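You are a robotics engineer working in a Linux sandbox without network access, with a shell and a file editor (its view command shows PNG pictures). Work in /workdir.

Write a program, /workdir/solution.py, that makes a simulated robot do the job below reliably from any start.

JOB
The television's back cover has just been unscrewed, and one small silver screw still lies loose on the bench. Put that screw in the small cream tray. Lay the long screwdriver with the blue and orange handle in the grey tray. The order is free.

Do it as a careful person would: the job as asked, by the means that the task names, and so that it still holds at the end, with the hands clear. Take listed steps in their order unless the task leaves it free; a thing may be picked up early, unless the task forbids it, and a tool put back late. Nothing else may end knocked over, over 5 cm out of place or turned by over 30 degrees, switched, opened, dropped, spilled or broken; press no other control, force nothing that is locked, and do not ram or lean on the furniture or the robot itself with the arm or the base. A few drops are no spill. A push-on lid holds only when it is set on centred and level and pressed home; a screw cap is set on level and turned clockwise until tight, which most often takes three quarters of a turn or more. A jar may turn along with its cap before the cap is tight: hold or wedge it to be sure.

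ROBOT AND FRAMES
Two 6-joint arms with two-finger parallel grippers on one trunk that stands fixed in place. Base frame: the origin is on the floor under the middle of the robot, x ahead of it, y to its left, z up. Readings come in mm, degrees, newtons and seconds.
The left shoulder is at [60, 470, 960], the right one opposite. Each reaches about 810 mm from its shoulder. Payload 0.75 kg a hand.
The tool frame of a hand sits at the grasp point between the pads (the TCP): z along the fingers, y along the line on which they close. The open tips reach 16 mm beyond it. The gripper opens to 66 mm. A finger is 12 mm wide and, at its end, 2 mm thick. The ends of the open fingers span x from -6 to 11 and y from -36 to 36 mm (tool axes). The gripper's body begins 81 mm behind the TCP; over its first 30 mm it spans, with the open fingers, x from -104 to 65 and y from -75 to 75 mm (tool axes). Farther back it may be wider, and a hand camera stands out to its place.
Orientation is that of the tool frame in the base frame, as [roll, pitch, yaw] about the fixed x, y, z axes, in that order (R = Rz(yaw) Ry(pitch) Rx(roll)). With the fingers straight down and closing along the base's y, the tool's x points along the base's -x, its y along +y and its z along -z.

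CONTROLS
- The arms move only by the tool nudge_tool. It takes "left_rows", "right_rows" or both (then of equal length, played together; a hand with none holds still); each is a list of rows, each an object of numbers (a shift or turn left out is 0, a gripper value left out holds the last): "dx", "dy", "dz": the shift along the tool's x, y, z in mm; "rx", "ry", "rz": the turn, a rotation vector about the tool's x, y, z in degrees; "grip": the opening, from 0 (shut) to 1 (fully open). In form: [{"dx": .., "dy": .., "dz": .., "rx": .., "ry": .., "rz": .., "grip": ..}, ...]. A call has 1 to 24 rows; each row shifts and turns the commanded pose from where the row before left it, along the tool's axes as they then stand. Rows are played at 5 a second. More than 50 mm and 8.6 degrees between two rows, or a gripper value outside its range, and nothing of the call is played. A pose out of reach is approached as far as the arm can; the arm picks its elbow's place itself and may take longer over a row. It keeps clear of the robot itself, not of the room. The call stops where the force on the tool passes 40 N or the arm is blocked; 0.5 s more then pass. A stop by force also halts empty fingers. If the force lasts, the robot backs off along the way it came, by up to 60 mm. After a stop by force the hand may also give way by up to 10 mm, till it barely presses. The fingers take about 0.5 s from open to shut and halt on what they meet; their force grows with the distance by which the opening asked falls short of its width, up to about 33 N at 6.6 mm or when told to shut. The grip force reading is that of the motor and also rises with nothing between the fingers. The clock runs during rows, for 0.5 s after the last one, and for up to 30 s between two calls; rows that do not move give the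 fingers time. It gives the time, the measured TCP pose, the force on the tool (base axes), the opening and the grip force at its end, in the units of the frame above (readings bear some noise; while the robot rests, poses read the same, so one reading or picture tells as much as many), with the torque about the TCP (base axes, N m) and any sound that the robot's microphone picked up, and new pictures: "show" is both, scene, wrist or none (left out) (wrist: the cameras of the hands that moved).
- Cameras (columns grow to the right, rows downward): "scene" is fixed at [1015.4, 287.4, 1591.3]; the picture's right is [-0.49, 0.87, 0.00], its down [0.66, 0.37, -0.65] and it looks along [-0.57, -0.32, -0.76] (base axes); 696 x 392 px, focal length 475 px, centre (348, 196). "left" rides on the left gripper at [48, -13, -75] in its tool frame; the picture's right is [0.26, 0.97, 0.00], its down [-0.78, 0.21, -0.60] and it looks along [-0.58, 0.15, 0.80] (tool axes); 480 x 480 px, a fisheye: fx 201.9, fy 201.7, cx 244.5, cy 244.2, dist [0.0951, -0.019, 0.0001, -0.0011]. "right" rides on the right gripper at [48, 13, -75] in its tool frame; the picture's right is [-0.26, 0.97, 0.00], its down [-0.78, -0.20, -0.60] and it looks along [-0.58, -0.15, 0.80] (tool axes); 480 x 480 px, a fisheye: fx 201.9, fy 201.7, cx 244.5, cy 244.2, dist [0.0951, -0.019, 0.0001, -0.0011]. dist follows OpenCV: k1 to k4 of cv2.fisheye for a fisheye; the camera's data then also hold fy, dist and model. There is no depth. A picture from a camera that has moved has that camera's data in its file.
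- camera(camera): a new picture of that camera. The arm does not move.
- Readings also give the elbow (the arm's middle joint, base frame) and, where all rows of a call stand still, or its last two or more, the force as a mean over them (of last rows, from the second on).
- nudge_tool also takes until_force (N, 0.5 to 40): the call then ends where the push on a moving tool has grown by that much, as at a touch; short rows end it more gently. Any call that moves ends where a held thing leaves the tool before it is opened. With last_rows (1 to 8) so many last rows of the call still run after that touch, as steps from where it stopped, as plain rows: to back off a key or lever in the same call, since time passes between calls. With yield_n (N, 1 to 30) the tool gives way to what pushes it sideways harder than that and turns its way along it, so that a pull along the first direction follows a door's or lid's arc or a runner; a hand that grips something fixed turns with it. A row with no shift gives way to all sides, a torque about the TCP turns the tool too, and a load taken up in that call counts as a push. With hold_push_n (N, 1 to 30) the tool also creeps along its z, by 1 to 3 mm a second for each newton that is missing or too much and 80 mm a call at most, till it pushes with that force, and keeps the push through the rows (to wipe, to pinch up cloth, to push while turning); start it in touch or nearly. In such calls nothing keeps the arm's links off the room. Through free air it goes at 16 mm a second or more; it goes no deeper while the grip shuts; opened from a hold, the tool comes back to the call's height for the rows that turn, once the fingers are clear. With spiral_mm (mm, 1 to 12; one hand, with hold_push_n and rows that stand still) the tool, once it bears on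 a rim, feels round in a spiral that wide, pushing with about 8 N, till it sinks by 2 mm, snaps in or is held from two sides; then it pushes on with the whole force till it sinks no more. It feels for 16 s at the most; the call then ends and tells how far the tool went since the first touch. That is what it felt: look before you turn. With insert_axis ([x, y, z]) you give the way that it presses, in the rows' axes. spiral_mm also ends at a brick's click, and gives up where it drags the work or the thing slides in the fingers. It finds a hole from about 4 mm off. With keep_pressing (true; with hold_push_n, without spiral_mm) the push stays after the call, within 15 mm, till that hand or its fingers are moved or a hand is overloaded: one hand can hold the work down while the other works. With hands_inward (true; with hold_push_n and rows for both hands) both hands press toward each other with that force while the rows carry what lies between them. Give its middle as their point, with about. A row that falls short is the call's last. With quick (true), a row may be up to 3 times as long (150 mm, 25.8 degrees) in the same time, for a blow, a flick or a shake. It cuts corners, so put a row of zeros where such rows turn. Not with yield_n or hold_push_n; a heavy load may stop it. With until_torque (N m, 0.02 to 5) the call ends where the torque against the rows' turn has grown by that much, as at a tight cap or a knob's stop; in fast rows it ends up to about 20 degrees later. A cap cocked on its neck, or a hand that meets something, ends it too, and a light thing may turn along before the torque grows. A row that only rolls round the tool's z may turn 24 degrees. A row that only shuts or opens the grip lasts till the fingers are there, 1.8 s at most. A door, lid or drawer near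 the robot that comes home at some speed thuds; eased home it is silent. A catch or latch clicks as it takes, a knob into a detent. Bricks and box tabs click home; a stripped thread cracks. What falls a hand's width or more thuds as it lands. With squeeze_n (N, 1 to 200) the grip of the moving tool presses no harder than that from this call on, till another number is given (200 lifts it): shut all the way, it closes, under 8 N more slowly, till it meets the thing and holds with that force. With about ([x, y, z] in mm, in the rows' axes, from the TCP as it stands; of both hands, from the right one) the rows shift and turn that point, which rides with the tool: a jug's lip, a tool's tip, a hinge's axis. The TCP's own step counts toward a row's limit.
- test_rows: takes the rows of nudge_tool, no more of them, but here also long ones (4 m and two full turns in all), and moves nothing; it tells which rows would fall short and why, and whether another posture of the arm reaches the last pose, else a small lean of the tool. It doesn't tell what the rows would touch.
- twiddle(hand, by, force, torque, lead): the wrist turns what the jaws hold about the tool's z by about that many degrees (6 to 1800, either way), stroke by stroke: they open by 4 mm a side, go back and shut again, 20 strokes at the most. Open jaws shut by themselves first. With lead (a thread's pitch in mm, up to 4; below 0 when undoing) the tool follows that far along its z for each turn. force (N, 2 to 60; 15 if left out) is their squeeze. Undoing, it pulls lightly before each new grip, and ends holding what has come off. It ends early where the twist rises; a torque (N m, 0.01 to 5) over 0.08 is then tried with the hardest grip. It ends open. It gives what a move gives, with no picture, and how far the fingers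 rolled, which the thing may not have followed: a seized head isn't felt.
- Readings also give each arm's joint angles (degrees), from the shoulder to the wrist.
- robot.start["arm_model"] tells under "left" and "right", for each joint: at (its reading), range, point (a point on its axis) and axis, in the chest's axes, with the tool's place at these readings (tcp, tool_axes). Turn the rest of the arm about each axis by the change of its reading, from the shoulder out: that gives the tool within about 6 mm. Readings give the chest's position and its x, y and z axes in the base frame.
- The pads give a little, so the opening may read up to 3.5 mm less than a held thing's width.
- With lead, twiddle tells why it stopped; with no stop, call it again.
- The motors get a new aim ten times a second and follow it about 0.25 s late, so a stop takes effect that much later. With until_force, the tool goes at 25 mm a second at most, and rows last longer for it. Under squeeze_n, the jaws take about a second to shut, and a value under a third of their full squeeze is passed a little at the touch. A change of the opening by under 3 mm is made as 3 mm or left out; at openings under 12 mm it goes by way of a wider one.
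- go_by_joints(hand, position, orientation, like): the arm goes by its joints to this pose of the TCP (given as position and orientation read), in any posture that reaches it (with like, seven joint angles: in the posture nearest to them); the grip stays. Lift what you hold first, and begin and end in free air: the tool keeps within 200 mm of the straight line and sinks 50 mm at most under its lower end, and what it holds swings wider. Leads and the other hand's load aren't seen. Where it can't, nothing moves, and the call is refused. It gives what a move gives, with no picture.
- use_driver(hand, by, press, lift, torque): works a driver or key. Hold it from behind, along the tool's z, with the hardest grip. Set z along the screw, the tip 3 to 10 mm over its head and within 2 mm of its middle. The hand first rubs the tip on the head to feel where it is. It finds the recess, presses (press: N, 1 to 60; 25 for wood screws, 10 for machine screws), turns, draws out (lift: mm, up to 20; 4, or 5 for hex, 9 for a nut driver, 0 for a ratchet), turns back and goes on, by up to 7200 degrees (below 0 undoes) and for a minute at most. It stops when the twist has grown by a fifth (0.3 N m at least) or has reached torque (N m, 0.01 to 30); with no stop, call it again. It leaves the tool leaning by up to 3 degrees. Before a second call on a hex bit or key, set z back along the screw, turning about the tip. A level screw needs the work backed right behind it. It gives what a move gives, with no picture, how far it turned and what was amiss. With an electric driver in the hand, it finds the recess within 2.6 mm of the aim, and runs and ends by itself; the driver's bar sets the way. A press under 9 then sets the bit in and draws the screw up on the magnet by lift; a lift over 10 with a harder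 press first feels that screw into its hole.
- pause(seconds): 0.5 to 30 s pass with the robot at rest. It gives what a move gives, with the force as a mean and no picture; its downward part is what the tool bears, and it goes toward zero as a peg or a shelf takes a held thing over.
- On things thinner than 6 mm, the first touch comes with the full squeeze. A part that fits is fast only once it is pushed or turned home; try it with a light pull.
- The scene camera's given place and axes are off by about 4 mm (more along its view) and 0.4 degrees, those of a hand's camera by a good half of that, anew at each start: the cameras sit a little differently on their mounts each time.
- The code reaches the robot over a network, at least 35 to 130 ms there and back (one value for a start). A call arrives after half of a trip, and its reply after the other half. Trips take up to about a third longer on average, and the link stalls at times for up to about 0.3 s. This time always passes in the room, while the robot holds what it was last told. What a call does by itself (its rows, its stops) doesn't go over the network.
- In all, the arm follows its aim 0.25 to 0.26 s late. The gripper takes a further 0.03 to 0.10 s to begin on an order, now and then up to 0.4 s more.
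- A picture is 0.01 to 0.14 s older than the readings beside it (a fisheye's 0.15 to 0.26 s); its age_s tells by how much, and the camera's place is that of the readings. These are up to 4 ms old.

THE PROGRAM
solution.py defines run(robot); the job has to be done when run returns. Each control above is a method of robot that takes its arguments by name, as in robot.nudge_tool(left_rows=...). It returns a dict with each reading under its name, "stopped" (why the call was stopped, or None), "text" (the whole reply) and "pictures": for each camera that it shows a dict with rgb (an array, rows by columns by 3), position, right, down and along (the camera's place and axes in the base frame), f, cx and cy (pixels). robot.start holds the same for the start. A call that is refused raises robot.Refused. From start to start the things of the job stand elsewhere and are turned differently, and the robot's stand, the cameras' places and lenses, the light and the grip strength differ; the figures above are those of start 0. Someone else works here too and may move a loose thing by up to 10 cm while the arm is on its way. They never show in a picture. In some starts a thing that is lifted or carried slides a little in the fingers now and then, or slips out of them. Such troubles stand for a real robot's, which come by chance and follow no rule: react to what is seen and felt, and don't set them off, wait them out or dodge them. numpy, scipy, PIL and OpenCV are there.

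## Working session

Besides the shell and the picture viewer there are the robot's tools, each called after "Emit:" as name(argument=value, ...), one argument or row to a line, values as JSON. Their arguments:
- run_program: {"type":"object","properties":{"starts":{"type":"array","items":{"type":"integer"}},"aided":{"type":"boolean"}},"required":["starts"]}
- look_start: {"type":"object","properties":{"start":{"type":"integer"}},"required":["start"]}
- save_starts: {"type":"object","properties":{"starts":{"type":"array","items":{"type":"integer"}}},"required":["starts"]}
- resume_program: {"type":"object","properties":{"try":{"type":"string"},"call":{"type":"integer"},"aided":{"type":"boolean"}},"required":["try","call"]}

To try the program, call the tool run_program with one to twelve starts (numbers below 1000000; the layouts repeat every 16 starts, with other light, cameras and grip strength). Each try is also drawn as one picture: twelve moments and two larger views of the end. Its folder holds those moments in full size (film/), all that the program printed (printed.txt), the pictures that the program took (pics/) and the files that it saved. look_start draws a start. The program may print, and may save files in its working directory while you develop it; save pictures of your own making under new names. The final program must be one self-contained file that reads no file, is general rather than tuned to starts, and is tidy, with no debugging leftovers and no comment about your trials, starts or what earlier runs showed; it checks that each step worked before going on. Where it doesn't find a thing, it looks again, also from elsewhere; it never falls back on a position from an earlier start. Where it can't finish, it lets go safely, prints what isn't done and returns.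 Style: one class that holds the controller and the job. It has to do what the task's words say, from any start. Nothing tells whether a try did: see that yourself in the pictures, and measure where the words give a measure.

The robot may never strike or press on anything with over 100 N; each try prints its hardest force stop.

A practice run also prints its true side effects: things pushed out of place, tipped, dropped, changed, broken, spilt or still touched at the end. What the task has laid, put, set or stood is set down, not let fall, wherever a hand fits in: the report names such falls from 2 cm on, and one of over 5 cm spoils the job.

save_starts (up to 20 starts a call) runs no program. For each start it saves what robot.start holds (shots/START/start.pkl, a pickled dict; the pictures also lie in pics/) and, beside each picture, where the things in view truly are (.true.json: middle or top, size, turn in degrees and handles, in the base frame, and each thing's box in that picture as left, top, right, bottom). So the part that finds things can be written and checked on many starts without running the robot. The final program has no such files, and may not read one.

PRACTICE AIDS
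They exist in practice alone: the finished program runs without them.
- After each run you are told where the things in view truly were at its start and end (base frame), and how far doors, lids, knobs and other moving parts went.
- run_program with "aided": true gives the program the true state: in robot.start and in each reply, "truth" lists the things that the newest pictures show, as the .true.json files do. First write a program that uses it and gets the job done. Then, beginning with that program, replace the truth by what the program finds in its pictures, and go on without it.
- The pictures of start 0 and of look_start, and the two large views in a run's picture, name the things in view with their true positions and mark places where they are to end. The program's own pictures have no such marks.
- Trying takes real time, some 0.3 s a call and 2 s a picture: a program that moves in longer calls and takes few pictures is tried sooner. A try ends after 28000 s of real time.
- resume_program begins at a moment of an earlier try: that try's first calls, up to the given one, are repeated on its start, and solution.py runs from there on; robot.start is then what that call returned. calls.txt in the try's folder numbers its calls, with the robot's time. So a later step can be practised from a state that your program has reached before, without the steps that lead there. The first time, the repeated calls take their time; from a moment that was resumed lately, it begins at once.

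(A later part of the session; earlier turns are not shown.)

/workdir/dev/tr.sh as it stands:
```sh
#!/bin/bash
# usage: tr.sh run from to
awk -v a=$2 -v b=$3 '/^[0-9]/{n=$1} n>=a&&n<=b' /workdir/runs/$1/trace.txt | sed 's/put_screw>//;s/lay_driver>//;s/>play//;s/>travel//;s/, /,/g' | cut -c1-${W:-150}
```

Emit:
run_program(
  starts=[16,17,18,19],
  aided=true,
)

```text
start 16: the program ran to its end; ended at 300 s after 237 calls; force stops 0; side effects: none; picture: runs/019_start16/film.png
truly, at the start (base frame, mm): screw tray top [355.0, 268.0, 722.0], turned 85.0 degrees; cross-head screwdriver middle [512.0, -89.0, 733.0], turned 114.0 degrees; scrap tray top [570.0, -430.0, 722.0], turned -90.0 degrees; screw tray middle [355.0, 268.0, 729.0], turned 85.0 degrees
truly, at the end (base frame, mm): cover screw middle [347.0, 261.0, 726.0], turned -83.0 degrees; screw tray top [355.0, 268.0, 722.0], turned 85.0 degrees; cross-head screwdriver middle [553.0, -430.0, 736.0], turned 122.0 degrees; scrap tray top [570.0, -430.0, 722.0], turned -90.0 degrees; screw tray middle [355.0, 268.0, 729.0], turned 85.0 degrees; scrap tray middle [570.0, -430.0, 745.0], turned -90.0 degrees; blue mains tester middle [615.0, 474.0, 727.0], turned -87.0 degrees
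truly, parts that move: yellow notebook cover turns from 0 (shut) to 180 (open) degrees: -0 at the start, -0 to -0 on the way, -0 at the end; blue notebook cover turns from 0 (shut) to 180 (open) degrees: -0 at the start, -0 to -0 on the way, -0 at the end; timer second key slides from 0 (shut) to 2 (open) mm: -0 at the start, -0 to -0 on the way, -0 at the end; timer minute key slides from 0 (shut) to 2 (open) mm: -0 at the start, -0 to -0 on the way, -0 at the end; timer start key slides from 0 (shut) to 2 (open) mm: -0 at the start, -0 to -0 on the way, -0 at the end; multimeter dial turns from 0 (shut) to 340 (open) degrees: 0 at the start, 0 to 0 on the way, 0 at the end
FAULTS (90, 31) 60
Setback: laid by the TV
Done: the screw is in the cream tray.
Setback: pushed to the TV
Done: the screwdriver is in the grey tray.

start 17: the program ran to its end; ended at 970 s after 702 calls; force stops 2, the hardest at 46 N; side effects: none; picture: runs/019_start17/film.png
truly, at the start (base frame, mm): cover screw middle [407.0, 413.0, 723.0], turned -129.0 degrees; screw tray top [230.0, 354.0, 722.0], turned 55.0 degrees; cross-head screwdriver middle [362.0, -39.0, 733.0], turned 114.0 degrees; scrap tray top [420.0, -380.0, 722.0], turned -90.0 degrees; screw tray middle [230.0, 354.0, 729.0], turned 55.0 degrees; television back cover middle [641.0, 103.0, 933.0], turned -59.0 degrees; blue mains tester middle [465.0, 524.0, 727.0], turned -87.0 degrees; tube television middle [641.0, 103.0, 878.0], turned -59.0 degrees; yellow notebook cover middle [589.0, 568.0, 728.0], turned to -0.0 degrees (shut 0.0, open 180.0); yellow notebook middle [589.0, 567.0, 725.0], turned -80.0 degrees
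truly, at the end (base frame, mm): screw tray top [230.0, 354.0, 722.0], turned 55.0 degrees; cross-head screwdriver middle [417.0, -380.0, 736.0], turned 113.0 degrees; scrap tray top [420.0, -380.0, 722.0], turned -90.0 degrees; scrap tray middle [420.0, -380.0, 745.0], turned -90.0 degrees; screw tray middle [230.0, 354.0, 729.0], turned 55.0 degrees; blue mains tester middle [465.0, 524.0, 727.0], turned -87.0 degrees; power supply board middle [592.0, -470.0, 727.0], turned -169.0 degrees; red battery middle [635.0, -281.0, 725.0], turned 73.0 degrees; dark green circuit board middle [572.0, -521.0, 722.0], turned 147.0 degrees; multimeter dial middle [481.0, -613.0, 753.0], turned to 0.0 degrees (shut 0.0, open 340.0); yellow notebook cover middle [589.0, 568.0, 728.0], turned to -0.0 degrees (shut 0.0, open 180.0); yellow notebook middle [589.0, 567.0, 725.0], turned -80.0 degrees; black multimeter middle [485.0, -608.0, 735.0], turned -142.0 degrees; paper tape roll middle [674.0, -337.0, 726.0], turned -70.0 degrees; black test lead middle [439.0, -619.0, 727.0]; red test lead middle [412.0, -653.0, 722.0]
truly, parts that move: yellow notebook cover turns from 0 (shut) to 180 (open) degrees: -0 at the start, -0 to -0 on the way, -0 at the end; blue notebook cover turns from 0 (shut) to 180 (open) degrees: -0 at the start, -0 to -0 on the way, -0 at the end; timer start key slides from 0 (shut) to 2 (open) mm: -0 at the start, -0 to -0 on the way, -0 at the end; timer second key slides from 0 (shut) to 2 (open) mm: -0 at the start, -0 to -0 on the way, -0 at the end; timer minute key slides from 0 (shut) to 2 (open) mm: -0 at the start, -0 to -0 on the way, -0 at the end; power strip switch turns from 0 (shut) to 24 (open) degrees: -0 at the start, -0 to -0 on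 the way, -0 at the end; multimeter dial turns from 0 (shut) to 340 (open) degrees: 0 at the start, 0 to 0 on the way, 0 at the end
FAULTS (60, -20) 75
Setback: laid by the TV
Setback: the fingers shut to 0.0 mm
Setback: the fingers shut to 0.0 mm
Setback: the screw was not found
Setback: stopped in row 2 (left hand): the force on the tool passed its limit at 46 N (the readings are from after the stop); the commanded pose is now the measured one
Setback: the screw was not found
Setback: the screw was not found
Setback: the screw was not found
Setback: the screw was not found
Setback: the screw was not found
Setback: the screw was not found
Setback: the screw was not found
Not done: the screw is not seen in the cream tray.
Setback: stopped in row 17 (right hand): the force on the tool passed its limit at 40 N (the readings are from after the stop); the commanded pose is now the measured one
Setback: the screwdriver is not seen in the hand
Done: the screwdriver is in the grey tray.

start 18: the program ran to its end; ended at 572 s after 451 calls; force stops 14, the hardest at 46 N; side effects: none; picture: runs/019_start18/film.png
truly, at the start (base frame, mm): cover screw middle [457.0, 463.0, 723.0], turned -129.0 degrees; screw tray top [281.0, 382.0, 722.0], turned 30.0 degrees; cross-head screwdriver middle [412.0, 11.0, 733.0], turned 114.0 degrees; screw tray middle [281.0, 382.0, 729.0], turned 30.0 degrees; television back cover middle [691.0, 153.0, 933.0], turned -59.0 degrees; tube television middle [691.0, 153.0, 878.0], turned -59.0 degrees; blue mains tester middle [515.0, 574.0, 727.0], turned -87.0 degrees
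truly, at the end (base frame, mm): screw tray top [281.0, 382.0, 722.0], turned 30.0 degrees; cross-head screwdriver middle [448.0, 35.0, 733.0], turned 115.0 degrees; scrap tray top [470.0, -330.0, 722.0], turned -90.0 degrees; screw tray middle [281.0, 382.0, 729.0], turned 30.0 degrees; scrap tray middle [470.0, -330.0, 745.0], turned -90.0 degrees; blue mains tester middle [515.0, 574.0, 727.0], turned -87.0 degrees; multimeter dial middle [531.0, -563.0, 753.0], turned to 0.0 degrees (shut 0.0, open 340.0); black test lead middle [489.0, -569.0, 727.0]; black multimeter middle [535.0, -558.0, 735.0], turned -142.0 degrees; power supply board middle [642.0, -420.0, 727.0], turned -169.0 degrees; dark green circuit board middle [623.0, -471.0, 722.0], turned 147.0 degrees; red test lead middle [462.0, -603.0, 722.0]; red battery middle [685.0, -231.0, 725.0], turned 73.0 degrees; red test probe middle [687.0, -520.0, 735.0], turned -8.0 degrees; paper tape roll middle [724.0, -287.0, 726.0], turned -70.0 degrees; radio circuit board middle [659.0, -534.0, 728.0], turned -115.0 degrees
truly, parts that move: yellow notebook cover turns from 0 (shut) to 180 (open) degrees: -0 at the start, -0 to -0 on the way, -0 at the end; blue notebook cover turns from 0 (shut) to 180 (open) degrees: -0 at the start, -0 to -0 on the way, -0 at the end; timer start key slides from 0 (shut) to 2 (open) mm: -0 at the start, -0 to -0 on the way, -0 at the end; timer second key slides from 0 (shut) to 2 (open) mm: -0 at the start, -0 to -0 on the way, -0 at the end; timer minute key slides from 0 (shut) to 2 (open) mm: -0 at the start, -0 to -0 on the way, -0 at the end; multimeter dial turns from 0 (shut) to 340 (open) degrees: 0 at the start, 0 to 0 on the way, 0 at the end
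 42 N (the readings are from after the stop); the commanded pose is now the measured one
Setback: stopped in row 9 (left hand): the force on the tool passed its limit at 41 N (the readings are from after the stop); the commanded pose is now the measured one
Setback: stopped in row 9 (left hand): the force on the tool passed its limit at 40 N (the readings are from after the stop); the commanded pose is now the measured one
Setback: stopped in row 9 (left hand): the force on the tool passed its limit at 40 N (the readings are from after the stop); the commanded pose is now the measured one
Setback: stopped in row 9 (left hand): the force on the tool passed its limit at 40 N (the readings are from after the stop); the commanded pose is now the measured one
Setback: stopped in row 9 (left hand): the force on the tool passed its limit at 42 N (the readings are from after the stop); the commanded pose is now the measured one
Setback: stopped in row 9 (left hand): the force on the tool passed its limit at 41 N (the readings are from after the stop); the commanded pose is now the measured one
Setback: stopped in row 9 (left hand): the force on the tool passed its limit at 40 N (the readings are from after the stop); the commanded pose is now the measured one
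Setback: stopped in row 9 (left hand): the force on the tool passed its limit at 41 N (the readings are from after the stop); the commanded pose is now the measured one
Not done: the screw is not seen in the cream tray.
Setback: pushed to the TV
Setback: the fingers met something above the handle
Setback: the fingers met something above the handle
Setback: stopped in row 2 (right hand): the force on the tool passed its limit at 40 N (the readings are from after the stop); the commanded pose is now the measured one
Setback: stopped in row 2 (right hand): the force on the tool passed its limit at 40 N (the readings are from after the stop); the commanded pose is now the measured one
Setback: the fingers met something above the handle
Setback: stopped in row 2 (right hand): the force on the tool passed its limit at 40 N (the readings are from after the stop); the commanded pose is now the measured one
Setback: the fingers met something above the handle
Setback: the fingers met something above the handle
Setback: the fingers met something above the handle
Setback: the fingers met something above the handle
Setback: the fingers met something above the handle
Not done: the screwdriver is not seen in the grey tray.

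start 19: the program ran to its end; ended at 260 s after 222 calls; force stops 0; side effects: none; picture: runs/019_start19/film.png
truly, at the start (base frame, mm): cover screw middle [457.0, 463.0, 723.0], turned -129.0 degrees; screw tray top [291.0, 434.0, 722.0], turned 13.0 degrees; cross-head screwdriver middle [412.0, 11.0, 733.0], turned 114.0 degrees; scrap tray top [470.0, -330.0, 722.0], turned -90.0 degrees; screw tray middle [291.0, 434.0, 729.0], turned 13.0 degrees; television back cover middle [691.0, 153.0, 933.0], turned -59.0 degrees; blue mains tester middle [515.0, 574.0, 727.0], turned -87.0 degrees; scrap tray middle [470.0, -330.0, 745.0], turned -90.0 degrees; tube television middle [691.0, 153.0, 878.0], turned -59.0 degrees
truly, at the end (base frame, mm): cover screw middle [305.0, 441.0, 726.0], turned -95.0 degrees; screw tray top [291.0, 434.0, 722.0], turned 13.0 degrees; cross-head screwdriver middle [455.0, -329.0, 736.0], turned 120.0 degrees; scrap tray top [470.0, -330.0, 722.0], turned -90.0 degrees; screw tray middle [291.0, 434.0, 729.0], turned 13.0 degrees; scrap tray middle [470.0, -330.0, 745.0], turned -90.0 degrees; blue mains tester middle [515.0, 574.0, 727.0], turned -87.0 degrees; multimeter dial middle [531.0, -563.0, 753.0], turned to 0.0 degrees (shut 0.0, open 340.0); black lead plug middle [493.0, -593.0, 751.0], turned -142.0 degrees; black test lead middle [489.0, -569.0, 727.0]; black multimeter middle [535.0, -558.0, 735.0], turned -142.0 degrees; power supply board middle [642.0, -420.0, 727.0], turned -169.0 degrees; red lead plug middle [505.0, -608.0, 750.0], turned -142.0 degrees; dark green circuit board middle [622.0, -471.0, 722.0], turned 147.0 degrees; red test lead middle [462.0, -603.0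, 722.0]; red battery middle [685.0, -231.0, 725.0], turned 73.0 degrees
truly, parts that move: yellow notebook cover turns from 0 (shut) to 180 (open) degrees: -0 at the start, -0 to -0 on the way, -0 at the end; blue notebook cover turns from 0 (shut) to 180 (open) degrees: -0 at the start, -0 to -0 on the way, -0 at the end; timer start key slides from 0 (shut) to 2 (open) mm: -0 at the start, -0 to -0 on the way, -0 at the end; timer second key slides from 0 (shut) to 2 (open) mm: -0 at the start, -0 to -0 on the way, -0 at the end; timer minute key slides from 0 (shut) to 2 (open) mm: -0 at the start, -0 to -0 on the way, -0 at the end; multimeter dial turns from 0 (shut) to 340 (open) degrees: 0 at the start, 0 to 0 on the way, 0 at the end
FAULTS wall 30
Setback: laid by the wall
Done: the screw is in the cream tray.
Setback: pushed to the TV
Done: the screwdriver is in the grey tray.
```

View /workdir/runs/019_start18/film.png

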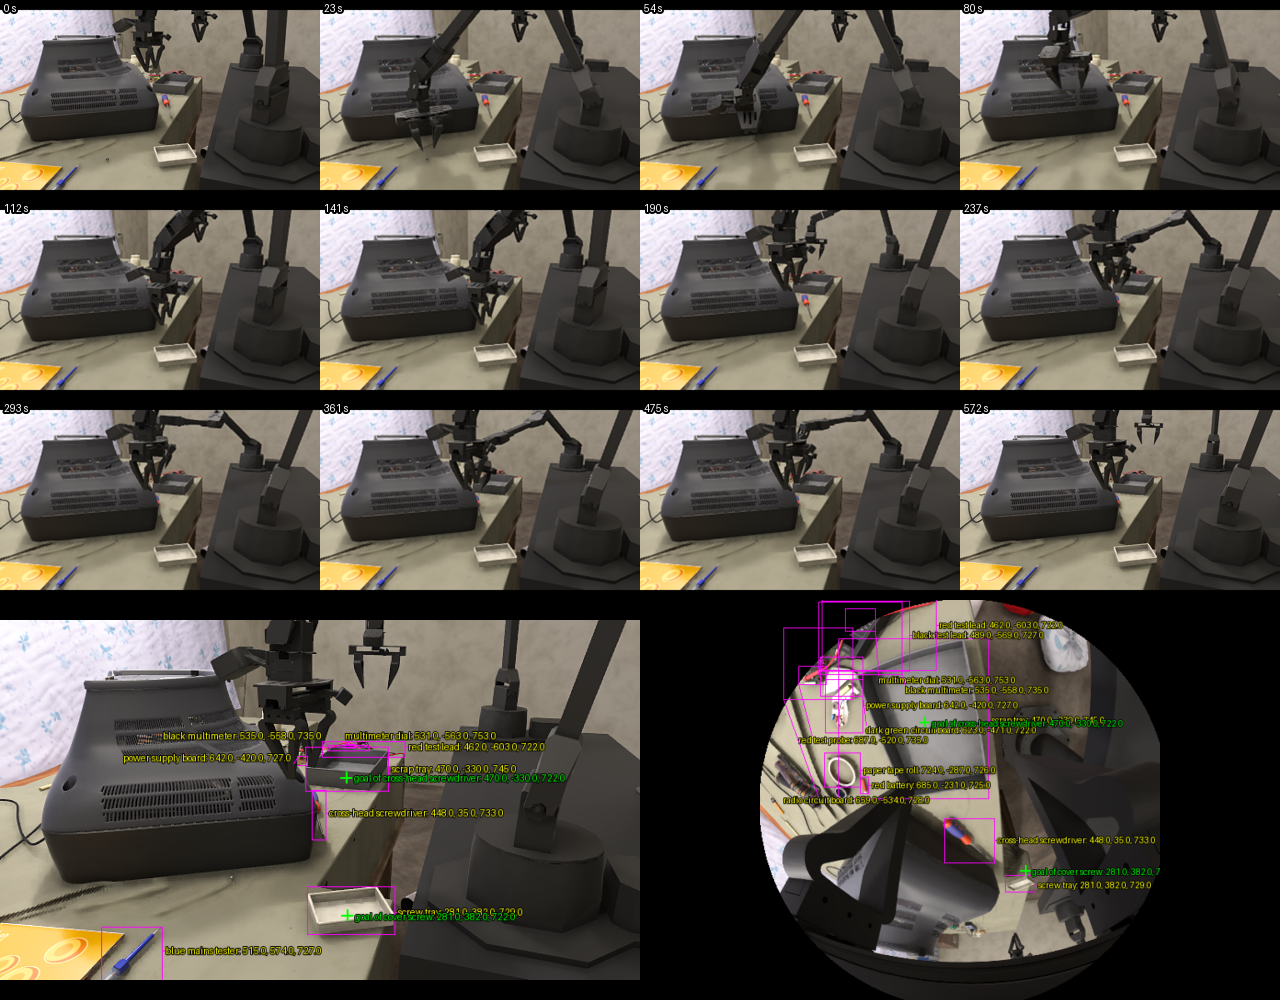

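```bash
cd /workdir/dev && head -5 ../runs/019_start18/printed.txt | cut -c1-150; W=150 ./tr.sh 019_start18 30 85 | grep -v ">lower\|ease" | cut -c1-150; grep -n "draw_out>grasp" ../runs/019_start18/trace.txt | cut -c1-50
```

```text
FAULTS (45, 31) 45
Setback: laid by the TV
Setback: stopped in row 3 (left hand): the force on the tool passed its limit at 40 N (the readings are from after the stop); the commanded pose is no
Setback: stopped in row 9 (left hand): the force on the tool passed its limit at 46 N (the readings are from after the stop); the commanded pose is no
Setback: stopped in row 2 (left hand): the force on the tool passed its limit at 42 N (the readings are from after the stop); the commanded pose is no
30 36.0 pick_screw>pick_screw>grasp [459.2,454.7,736.9,-45.8,-0.2,1.1] F [2.1,-1.3,0.6] w 6.8 32.9 
31 37.5 place_screw>rise>move [455.7,455.1,773.8,-45.8,-0.2,2.2] F [9.3,-1.1,-10.1] w 6.8 32.7 
32 38.5 place_screw>rise>move [459.1,455.3,783.1,-45.5,-0.1,1.0] F [12.4,-1.1,-8.4] w 6.8 33.1 
33 43.6 place_screw>move [496.1,375.8,795.9,30.4,-26.0,-17.2] F [5.3,-0.1,3.8] w 6.6 33.0 
34 44.8 place_screw>move [491.5,376.7,785.2,30.7,-25.6,-16.0] F [3.1,-1.2,5.6] w 6.6 33.2 
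35 46.5 place_screw>move [486.2,378.1,758.9,31.3,-25.9,-14.8] F [-8.3,-0.1,6.8] w 6.6 33.2 
36 47.5 place_screw>move [490.1,379.0,759.6,31.2,-25.6,-15.2] F [-11.6,0.7,6.4] w 6.6 33.0 
41 52.7 place_screw>open [493.5,374.1,748.1,30.8,-26.0,-16.1] F [-3.6,-1.7,7.6] w 10.9 0.0 
42 54.4 place_screw>rise>move [489.1,377.1,783.6,31.3,-25.1,-14.7] F [11.3,-1.5,-10.6] w 11.5 0.0 
43 55.6 place_screw>rise>move [490.7,375.1,797.3,30.8,-26.1,-15.3] F [4.1,-1.0,-9.9] w 11.5 0.0 
44 57.0 withdraw>open [491.0,374.9,798.2,30.7,-26.2,-15.4] F [9.0,0.0,-8.9] w 65.8 0.1 
45 58.5 find_tray>check_tray>look_from>rise>move [488.8,375.0,836.6,30.9,-26.1,-15.4] F [0.3,-0.5,-10.0] w 65.8 0.1 
46 61.0 find_tray>check_tray>look_from>move [319.1,370.3,853.6,0.3,0.0,-1.5] F [13.1,-3.6,-7.3] w 65.8 0.0 
47 61.8 find_tray>check_tray>look_from>look [318.9,370.4,853.6,0.3,0.0,-1.5] F [12.2,-3.6,-7.5] w 65.8 0.1 
    see_tray ([277.7,370.2,32.7],[1.6,1.6],[0.53,0.63,0.64,0.71])
48 64.1 find_screw>look_from>move [508.2,372.4,863.7,-0.3,-0.3,-0.9] F [-17.5,3.4,0.1] w 65.8 0.2 
49 64.8 find_screw>look_from>look [508.5,372.4,863.7,-0.3,-0.3,-0.9] F [-15.4,3.0,0.7] w 65.8 0.1 
    see_screws [([694.8,507.0],[46.8,4.1],False),([496.2,345.6],[157.5,5.5],False)]
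50 66.4 find_screw>look_from>move [479.3,455.5,841.0,-0.2,-0.1,2.1] F [16.8,-1.2,-5.1] w 65.8 0.1 
51 67.4 find_screw>look_from>move [478.2,455.8,854.5,0.4,0.1,0.3] F [17.6,0.4,-3.2] w 65.8 0.0 
52 68.1 find_screw>look_from>look [477.3,455.7,855.3,0.3,0.1,0.3] F [17.1,-0.8,-3.1] w 65.8 0.0 
    see_screws [([498.8,344.2],[134.1,4.1],False),([715.3,521.3],[51.4,7.1],False)]
53 69.7 find_screw>look_from>rise>move [475.2,455.0,875.7,0.2,0.2,0.5] F [1.0,1.2,-9.8] w 65.8 0.1 
54 71.6 find_screw>look_from>move [344.4,419.9,955.9,0.1,0.1,-1.3] F [14.1,-1.0,-1.4] w 65.8 0.1 
55 72.4 find_screw>look_from>look [344.2,419.9,955.9,0.1,0.2,-1.3] F [12.6,-1.1,-2.3] w 65.8 0.0 
    see_screws [([249.5,198.4],[78.2,5.0],False),([307.3,276.0],[121.8,5.8],False)]
56 74.4 find_screw>look_from>move [465.7,498.9,963.5,-0.0,-0.0,-1.2] F [-13.6,-3.1,-4.0] w 65.8 0.0 
57 75.5 find_screw>look_from>move [473.4,499.6,923.7,-0.0,-0.4,-0.1] F [0.4,-0.2,4.4] w 65.8 0.1 
58 76.3 find_screw>look_from>look [473.3,499.6,923.5,-0.0,-0.4,-0.1] F [0.2,0.1,5.6] w 65.8 0.1 
    see_screws [([503.4,341.2],[131.4,3.1],False),([735.5,538.4],[46.8,5.6],False)]
    test_rows every row is in reach
59 80.3 find_screw>look_from>move [497.7,349.9,916.5,101.1,-9.4,-1.1] F [-14.7,4.6,0.7] w 65.8 0.0 
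60 81.6 find_screw>look_from>move [506.9,347.8,856.6,102.2,-9.7,-2.7] F [0.6,2.8,11.3] w 65.5 0.0 
61 82.4 find_screw>look_from>look [506.4,347.9,855.9,102.1,-9.8,-2.7] F [2.4,1.9,7.4] w 65.5 0.1 
    see_screws [([553.9,356.6],[147.6,3.6],False),([423.4,247.6],[73.8,3.9],False)]
62 83.8 find_screw>look_from>rise>move [501.7,347.3,861.0,101.7,-9.6,-0.6] F [-1.2,0.0,-8.8] w 65.8 0.1 
63 85.0 find_screw>look_from>rise>move [505.3,347.3,877.5,102.0,-9.8,-2.1] F [1.6,0.0,-9.8] w 65.8 0.0 
64 88.8 find_screw>look_from>move [332.8,554.5,902.5,0.5,-1.1,-1.4] F [14.2,3.1,-1.4] w 65.8 0.1 
65 89.5 find_screw>look_from>look [332.6,554.5,902.4,0.5,-1.1,-1.4] F [14.1,3.3,-2.0] w 65.8 0.0 
    see_screws [([354.5,782.5],[141.7,4.2],False),([237.7,415.1],[98.6,5.3],False)]
66 92.2 find_screw>look_from>move [570.2,571.4,928.4,-0.1,0.4,-1.0] F [-20.8,-4.2,-3.4] w 65.8 0.0 
67 92.9 find_screw>look_from>look [570.6,571.5,928.0,-0.1,0.4,-0.9] F [-20.9,-4.1,-3.4] w 65.8 0.0 
    see_screws [([502.3,336.5],[91.4,3.2],False),([743.0,541.8],[-137.7,5.2],False)]
    test_rows every row is in reach
68 97.4 find_screw>look_from>move [500.8,350.9,906.5,91.6,-29.5,0.7] F [16.7,-0.7,-3.6] w 65.8 0.0 
69 98.6 find_screw>look_from>move [508.0,345.8,881.2,89.9,-30.5,-3.3] F [-3.0,6.5,21.5] w 64.0 0.0 
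70 99.7 find_screw>look_from>move [507.5,347.3,880.4,89.8,-30.7,-3.5] F [-7.4,1.4,2.4] w 65.0 0.1 stopped in row 3 (left hand): the force on the tool 
71 100.7 withdraw>open [507.5,347.5,880.5,89.8,-30.7,-3.5] F [-7.3,2.6,1.5] w 65.1 0.1 
72 104.8 find_tray>check_tray>look_from>move [316.6,368.8,878.2,1.1,0.1,0.1] F [12.2,-4.5,-6.9] w 65.8 0.0 
73 105.8 find_tray>check_tray>look_from>move [314.5,369.4,856.3,0.1,-0.4,-1.5] F [1.0,0.0,8.1] w 65.8 0.1 
74 106.5 find_tray>check_tray>look_from>look [314.4,369.4,856.0,0.1,-0.4,-1.5] F [1.4,0.3,8.2] w 65.8 0.1 
    see_tray ([278.6,370.1,32.6],[1.5,1.1],[0.53,0.57,0.61,0.67])
75 109.0 find_screw>look_from>move [496.6,353.5,856.2,-5.4,1.1,1.9] F [12.8,-1.4,5.3] w 65.2 0.0 stopped in row 9 (left hand): the force on the tool p
76 110.0 withdraw>open [494.8,352.5,855.7,-5.5,0.9,2.0] F [8.9,-1.7,3.5] w 65.5 0.0 
77 112.1 find_tray>check_tray>look_from>move [312.9,369.1,844.9,0.5,0.6,0.3] F [13.0,-4.0,-5.2] w 65.8 0.1 
78 112.9 find_tray>check_tray>look_from>look [312.8,369.1,844.9,0.5,0.6,0.3] F [12.2,-2.0,-4.7] w 65.8 0.0 
    see_tray ([281.4,371.7,32.8],[1.3,1.2],[0.46,0.52,0.66,0.68])
79 114.0 find_screw>look_from>rise>move [311.9,369.1,844.9,0.5,0.6,0.3] F [12.3,-3.7,-5.4] w 65.8 0.1 
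80 116.2 find_screw>look_from>move [505.0,351.6,864.8,-3.2,0.0,0.7] F [-36.6,9.7,8.0] w 65.1 0.1 
81 117.0 find_screw>look_from>move [505.5,351.8,865.2,-4.1,0.2,1.2] F [7.1,0.2,4.7] w 65.4 0.1 stopped in row 2 (left hand): the force on the tool pas
82 117.9 withdraw>open [505.4,351.9,865.2,-4.0,0.2,1.2] F [6.4,-0.7,4.3] w 65.5 0.0 
83 120.1 find_tray>check_tray>look_from>move [316.0,370.3,845.5,0.8,0.1,0.3] F [13.4,-3.7,-5.0] w 65.8 0.0 
84 120.8 find_tray>check_tray>look_from>look [315.8,370.3,845.4,0.8,0.1,0.3] F [12.9,-3.7,-4.9] w 65.8 0.1 
    see_tray ([278.4,370.4,32.7],[1.5,1.3],[0.53,0.57,0.64,0.65])
85 123.4 find_screw>look_from>move [511.2,355.3,864.6,-4.5,0.3,1.0] F [11.7,-1.7,7.4] w 65.4 0.1 stopped in row 9 (left hand): the force on the tool p
183:148 211.9 lay_driver>pick_driver>draw_out>gras
```

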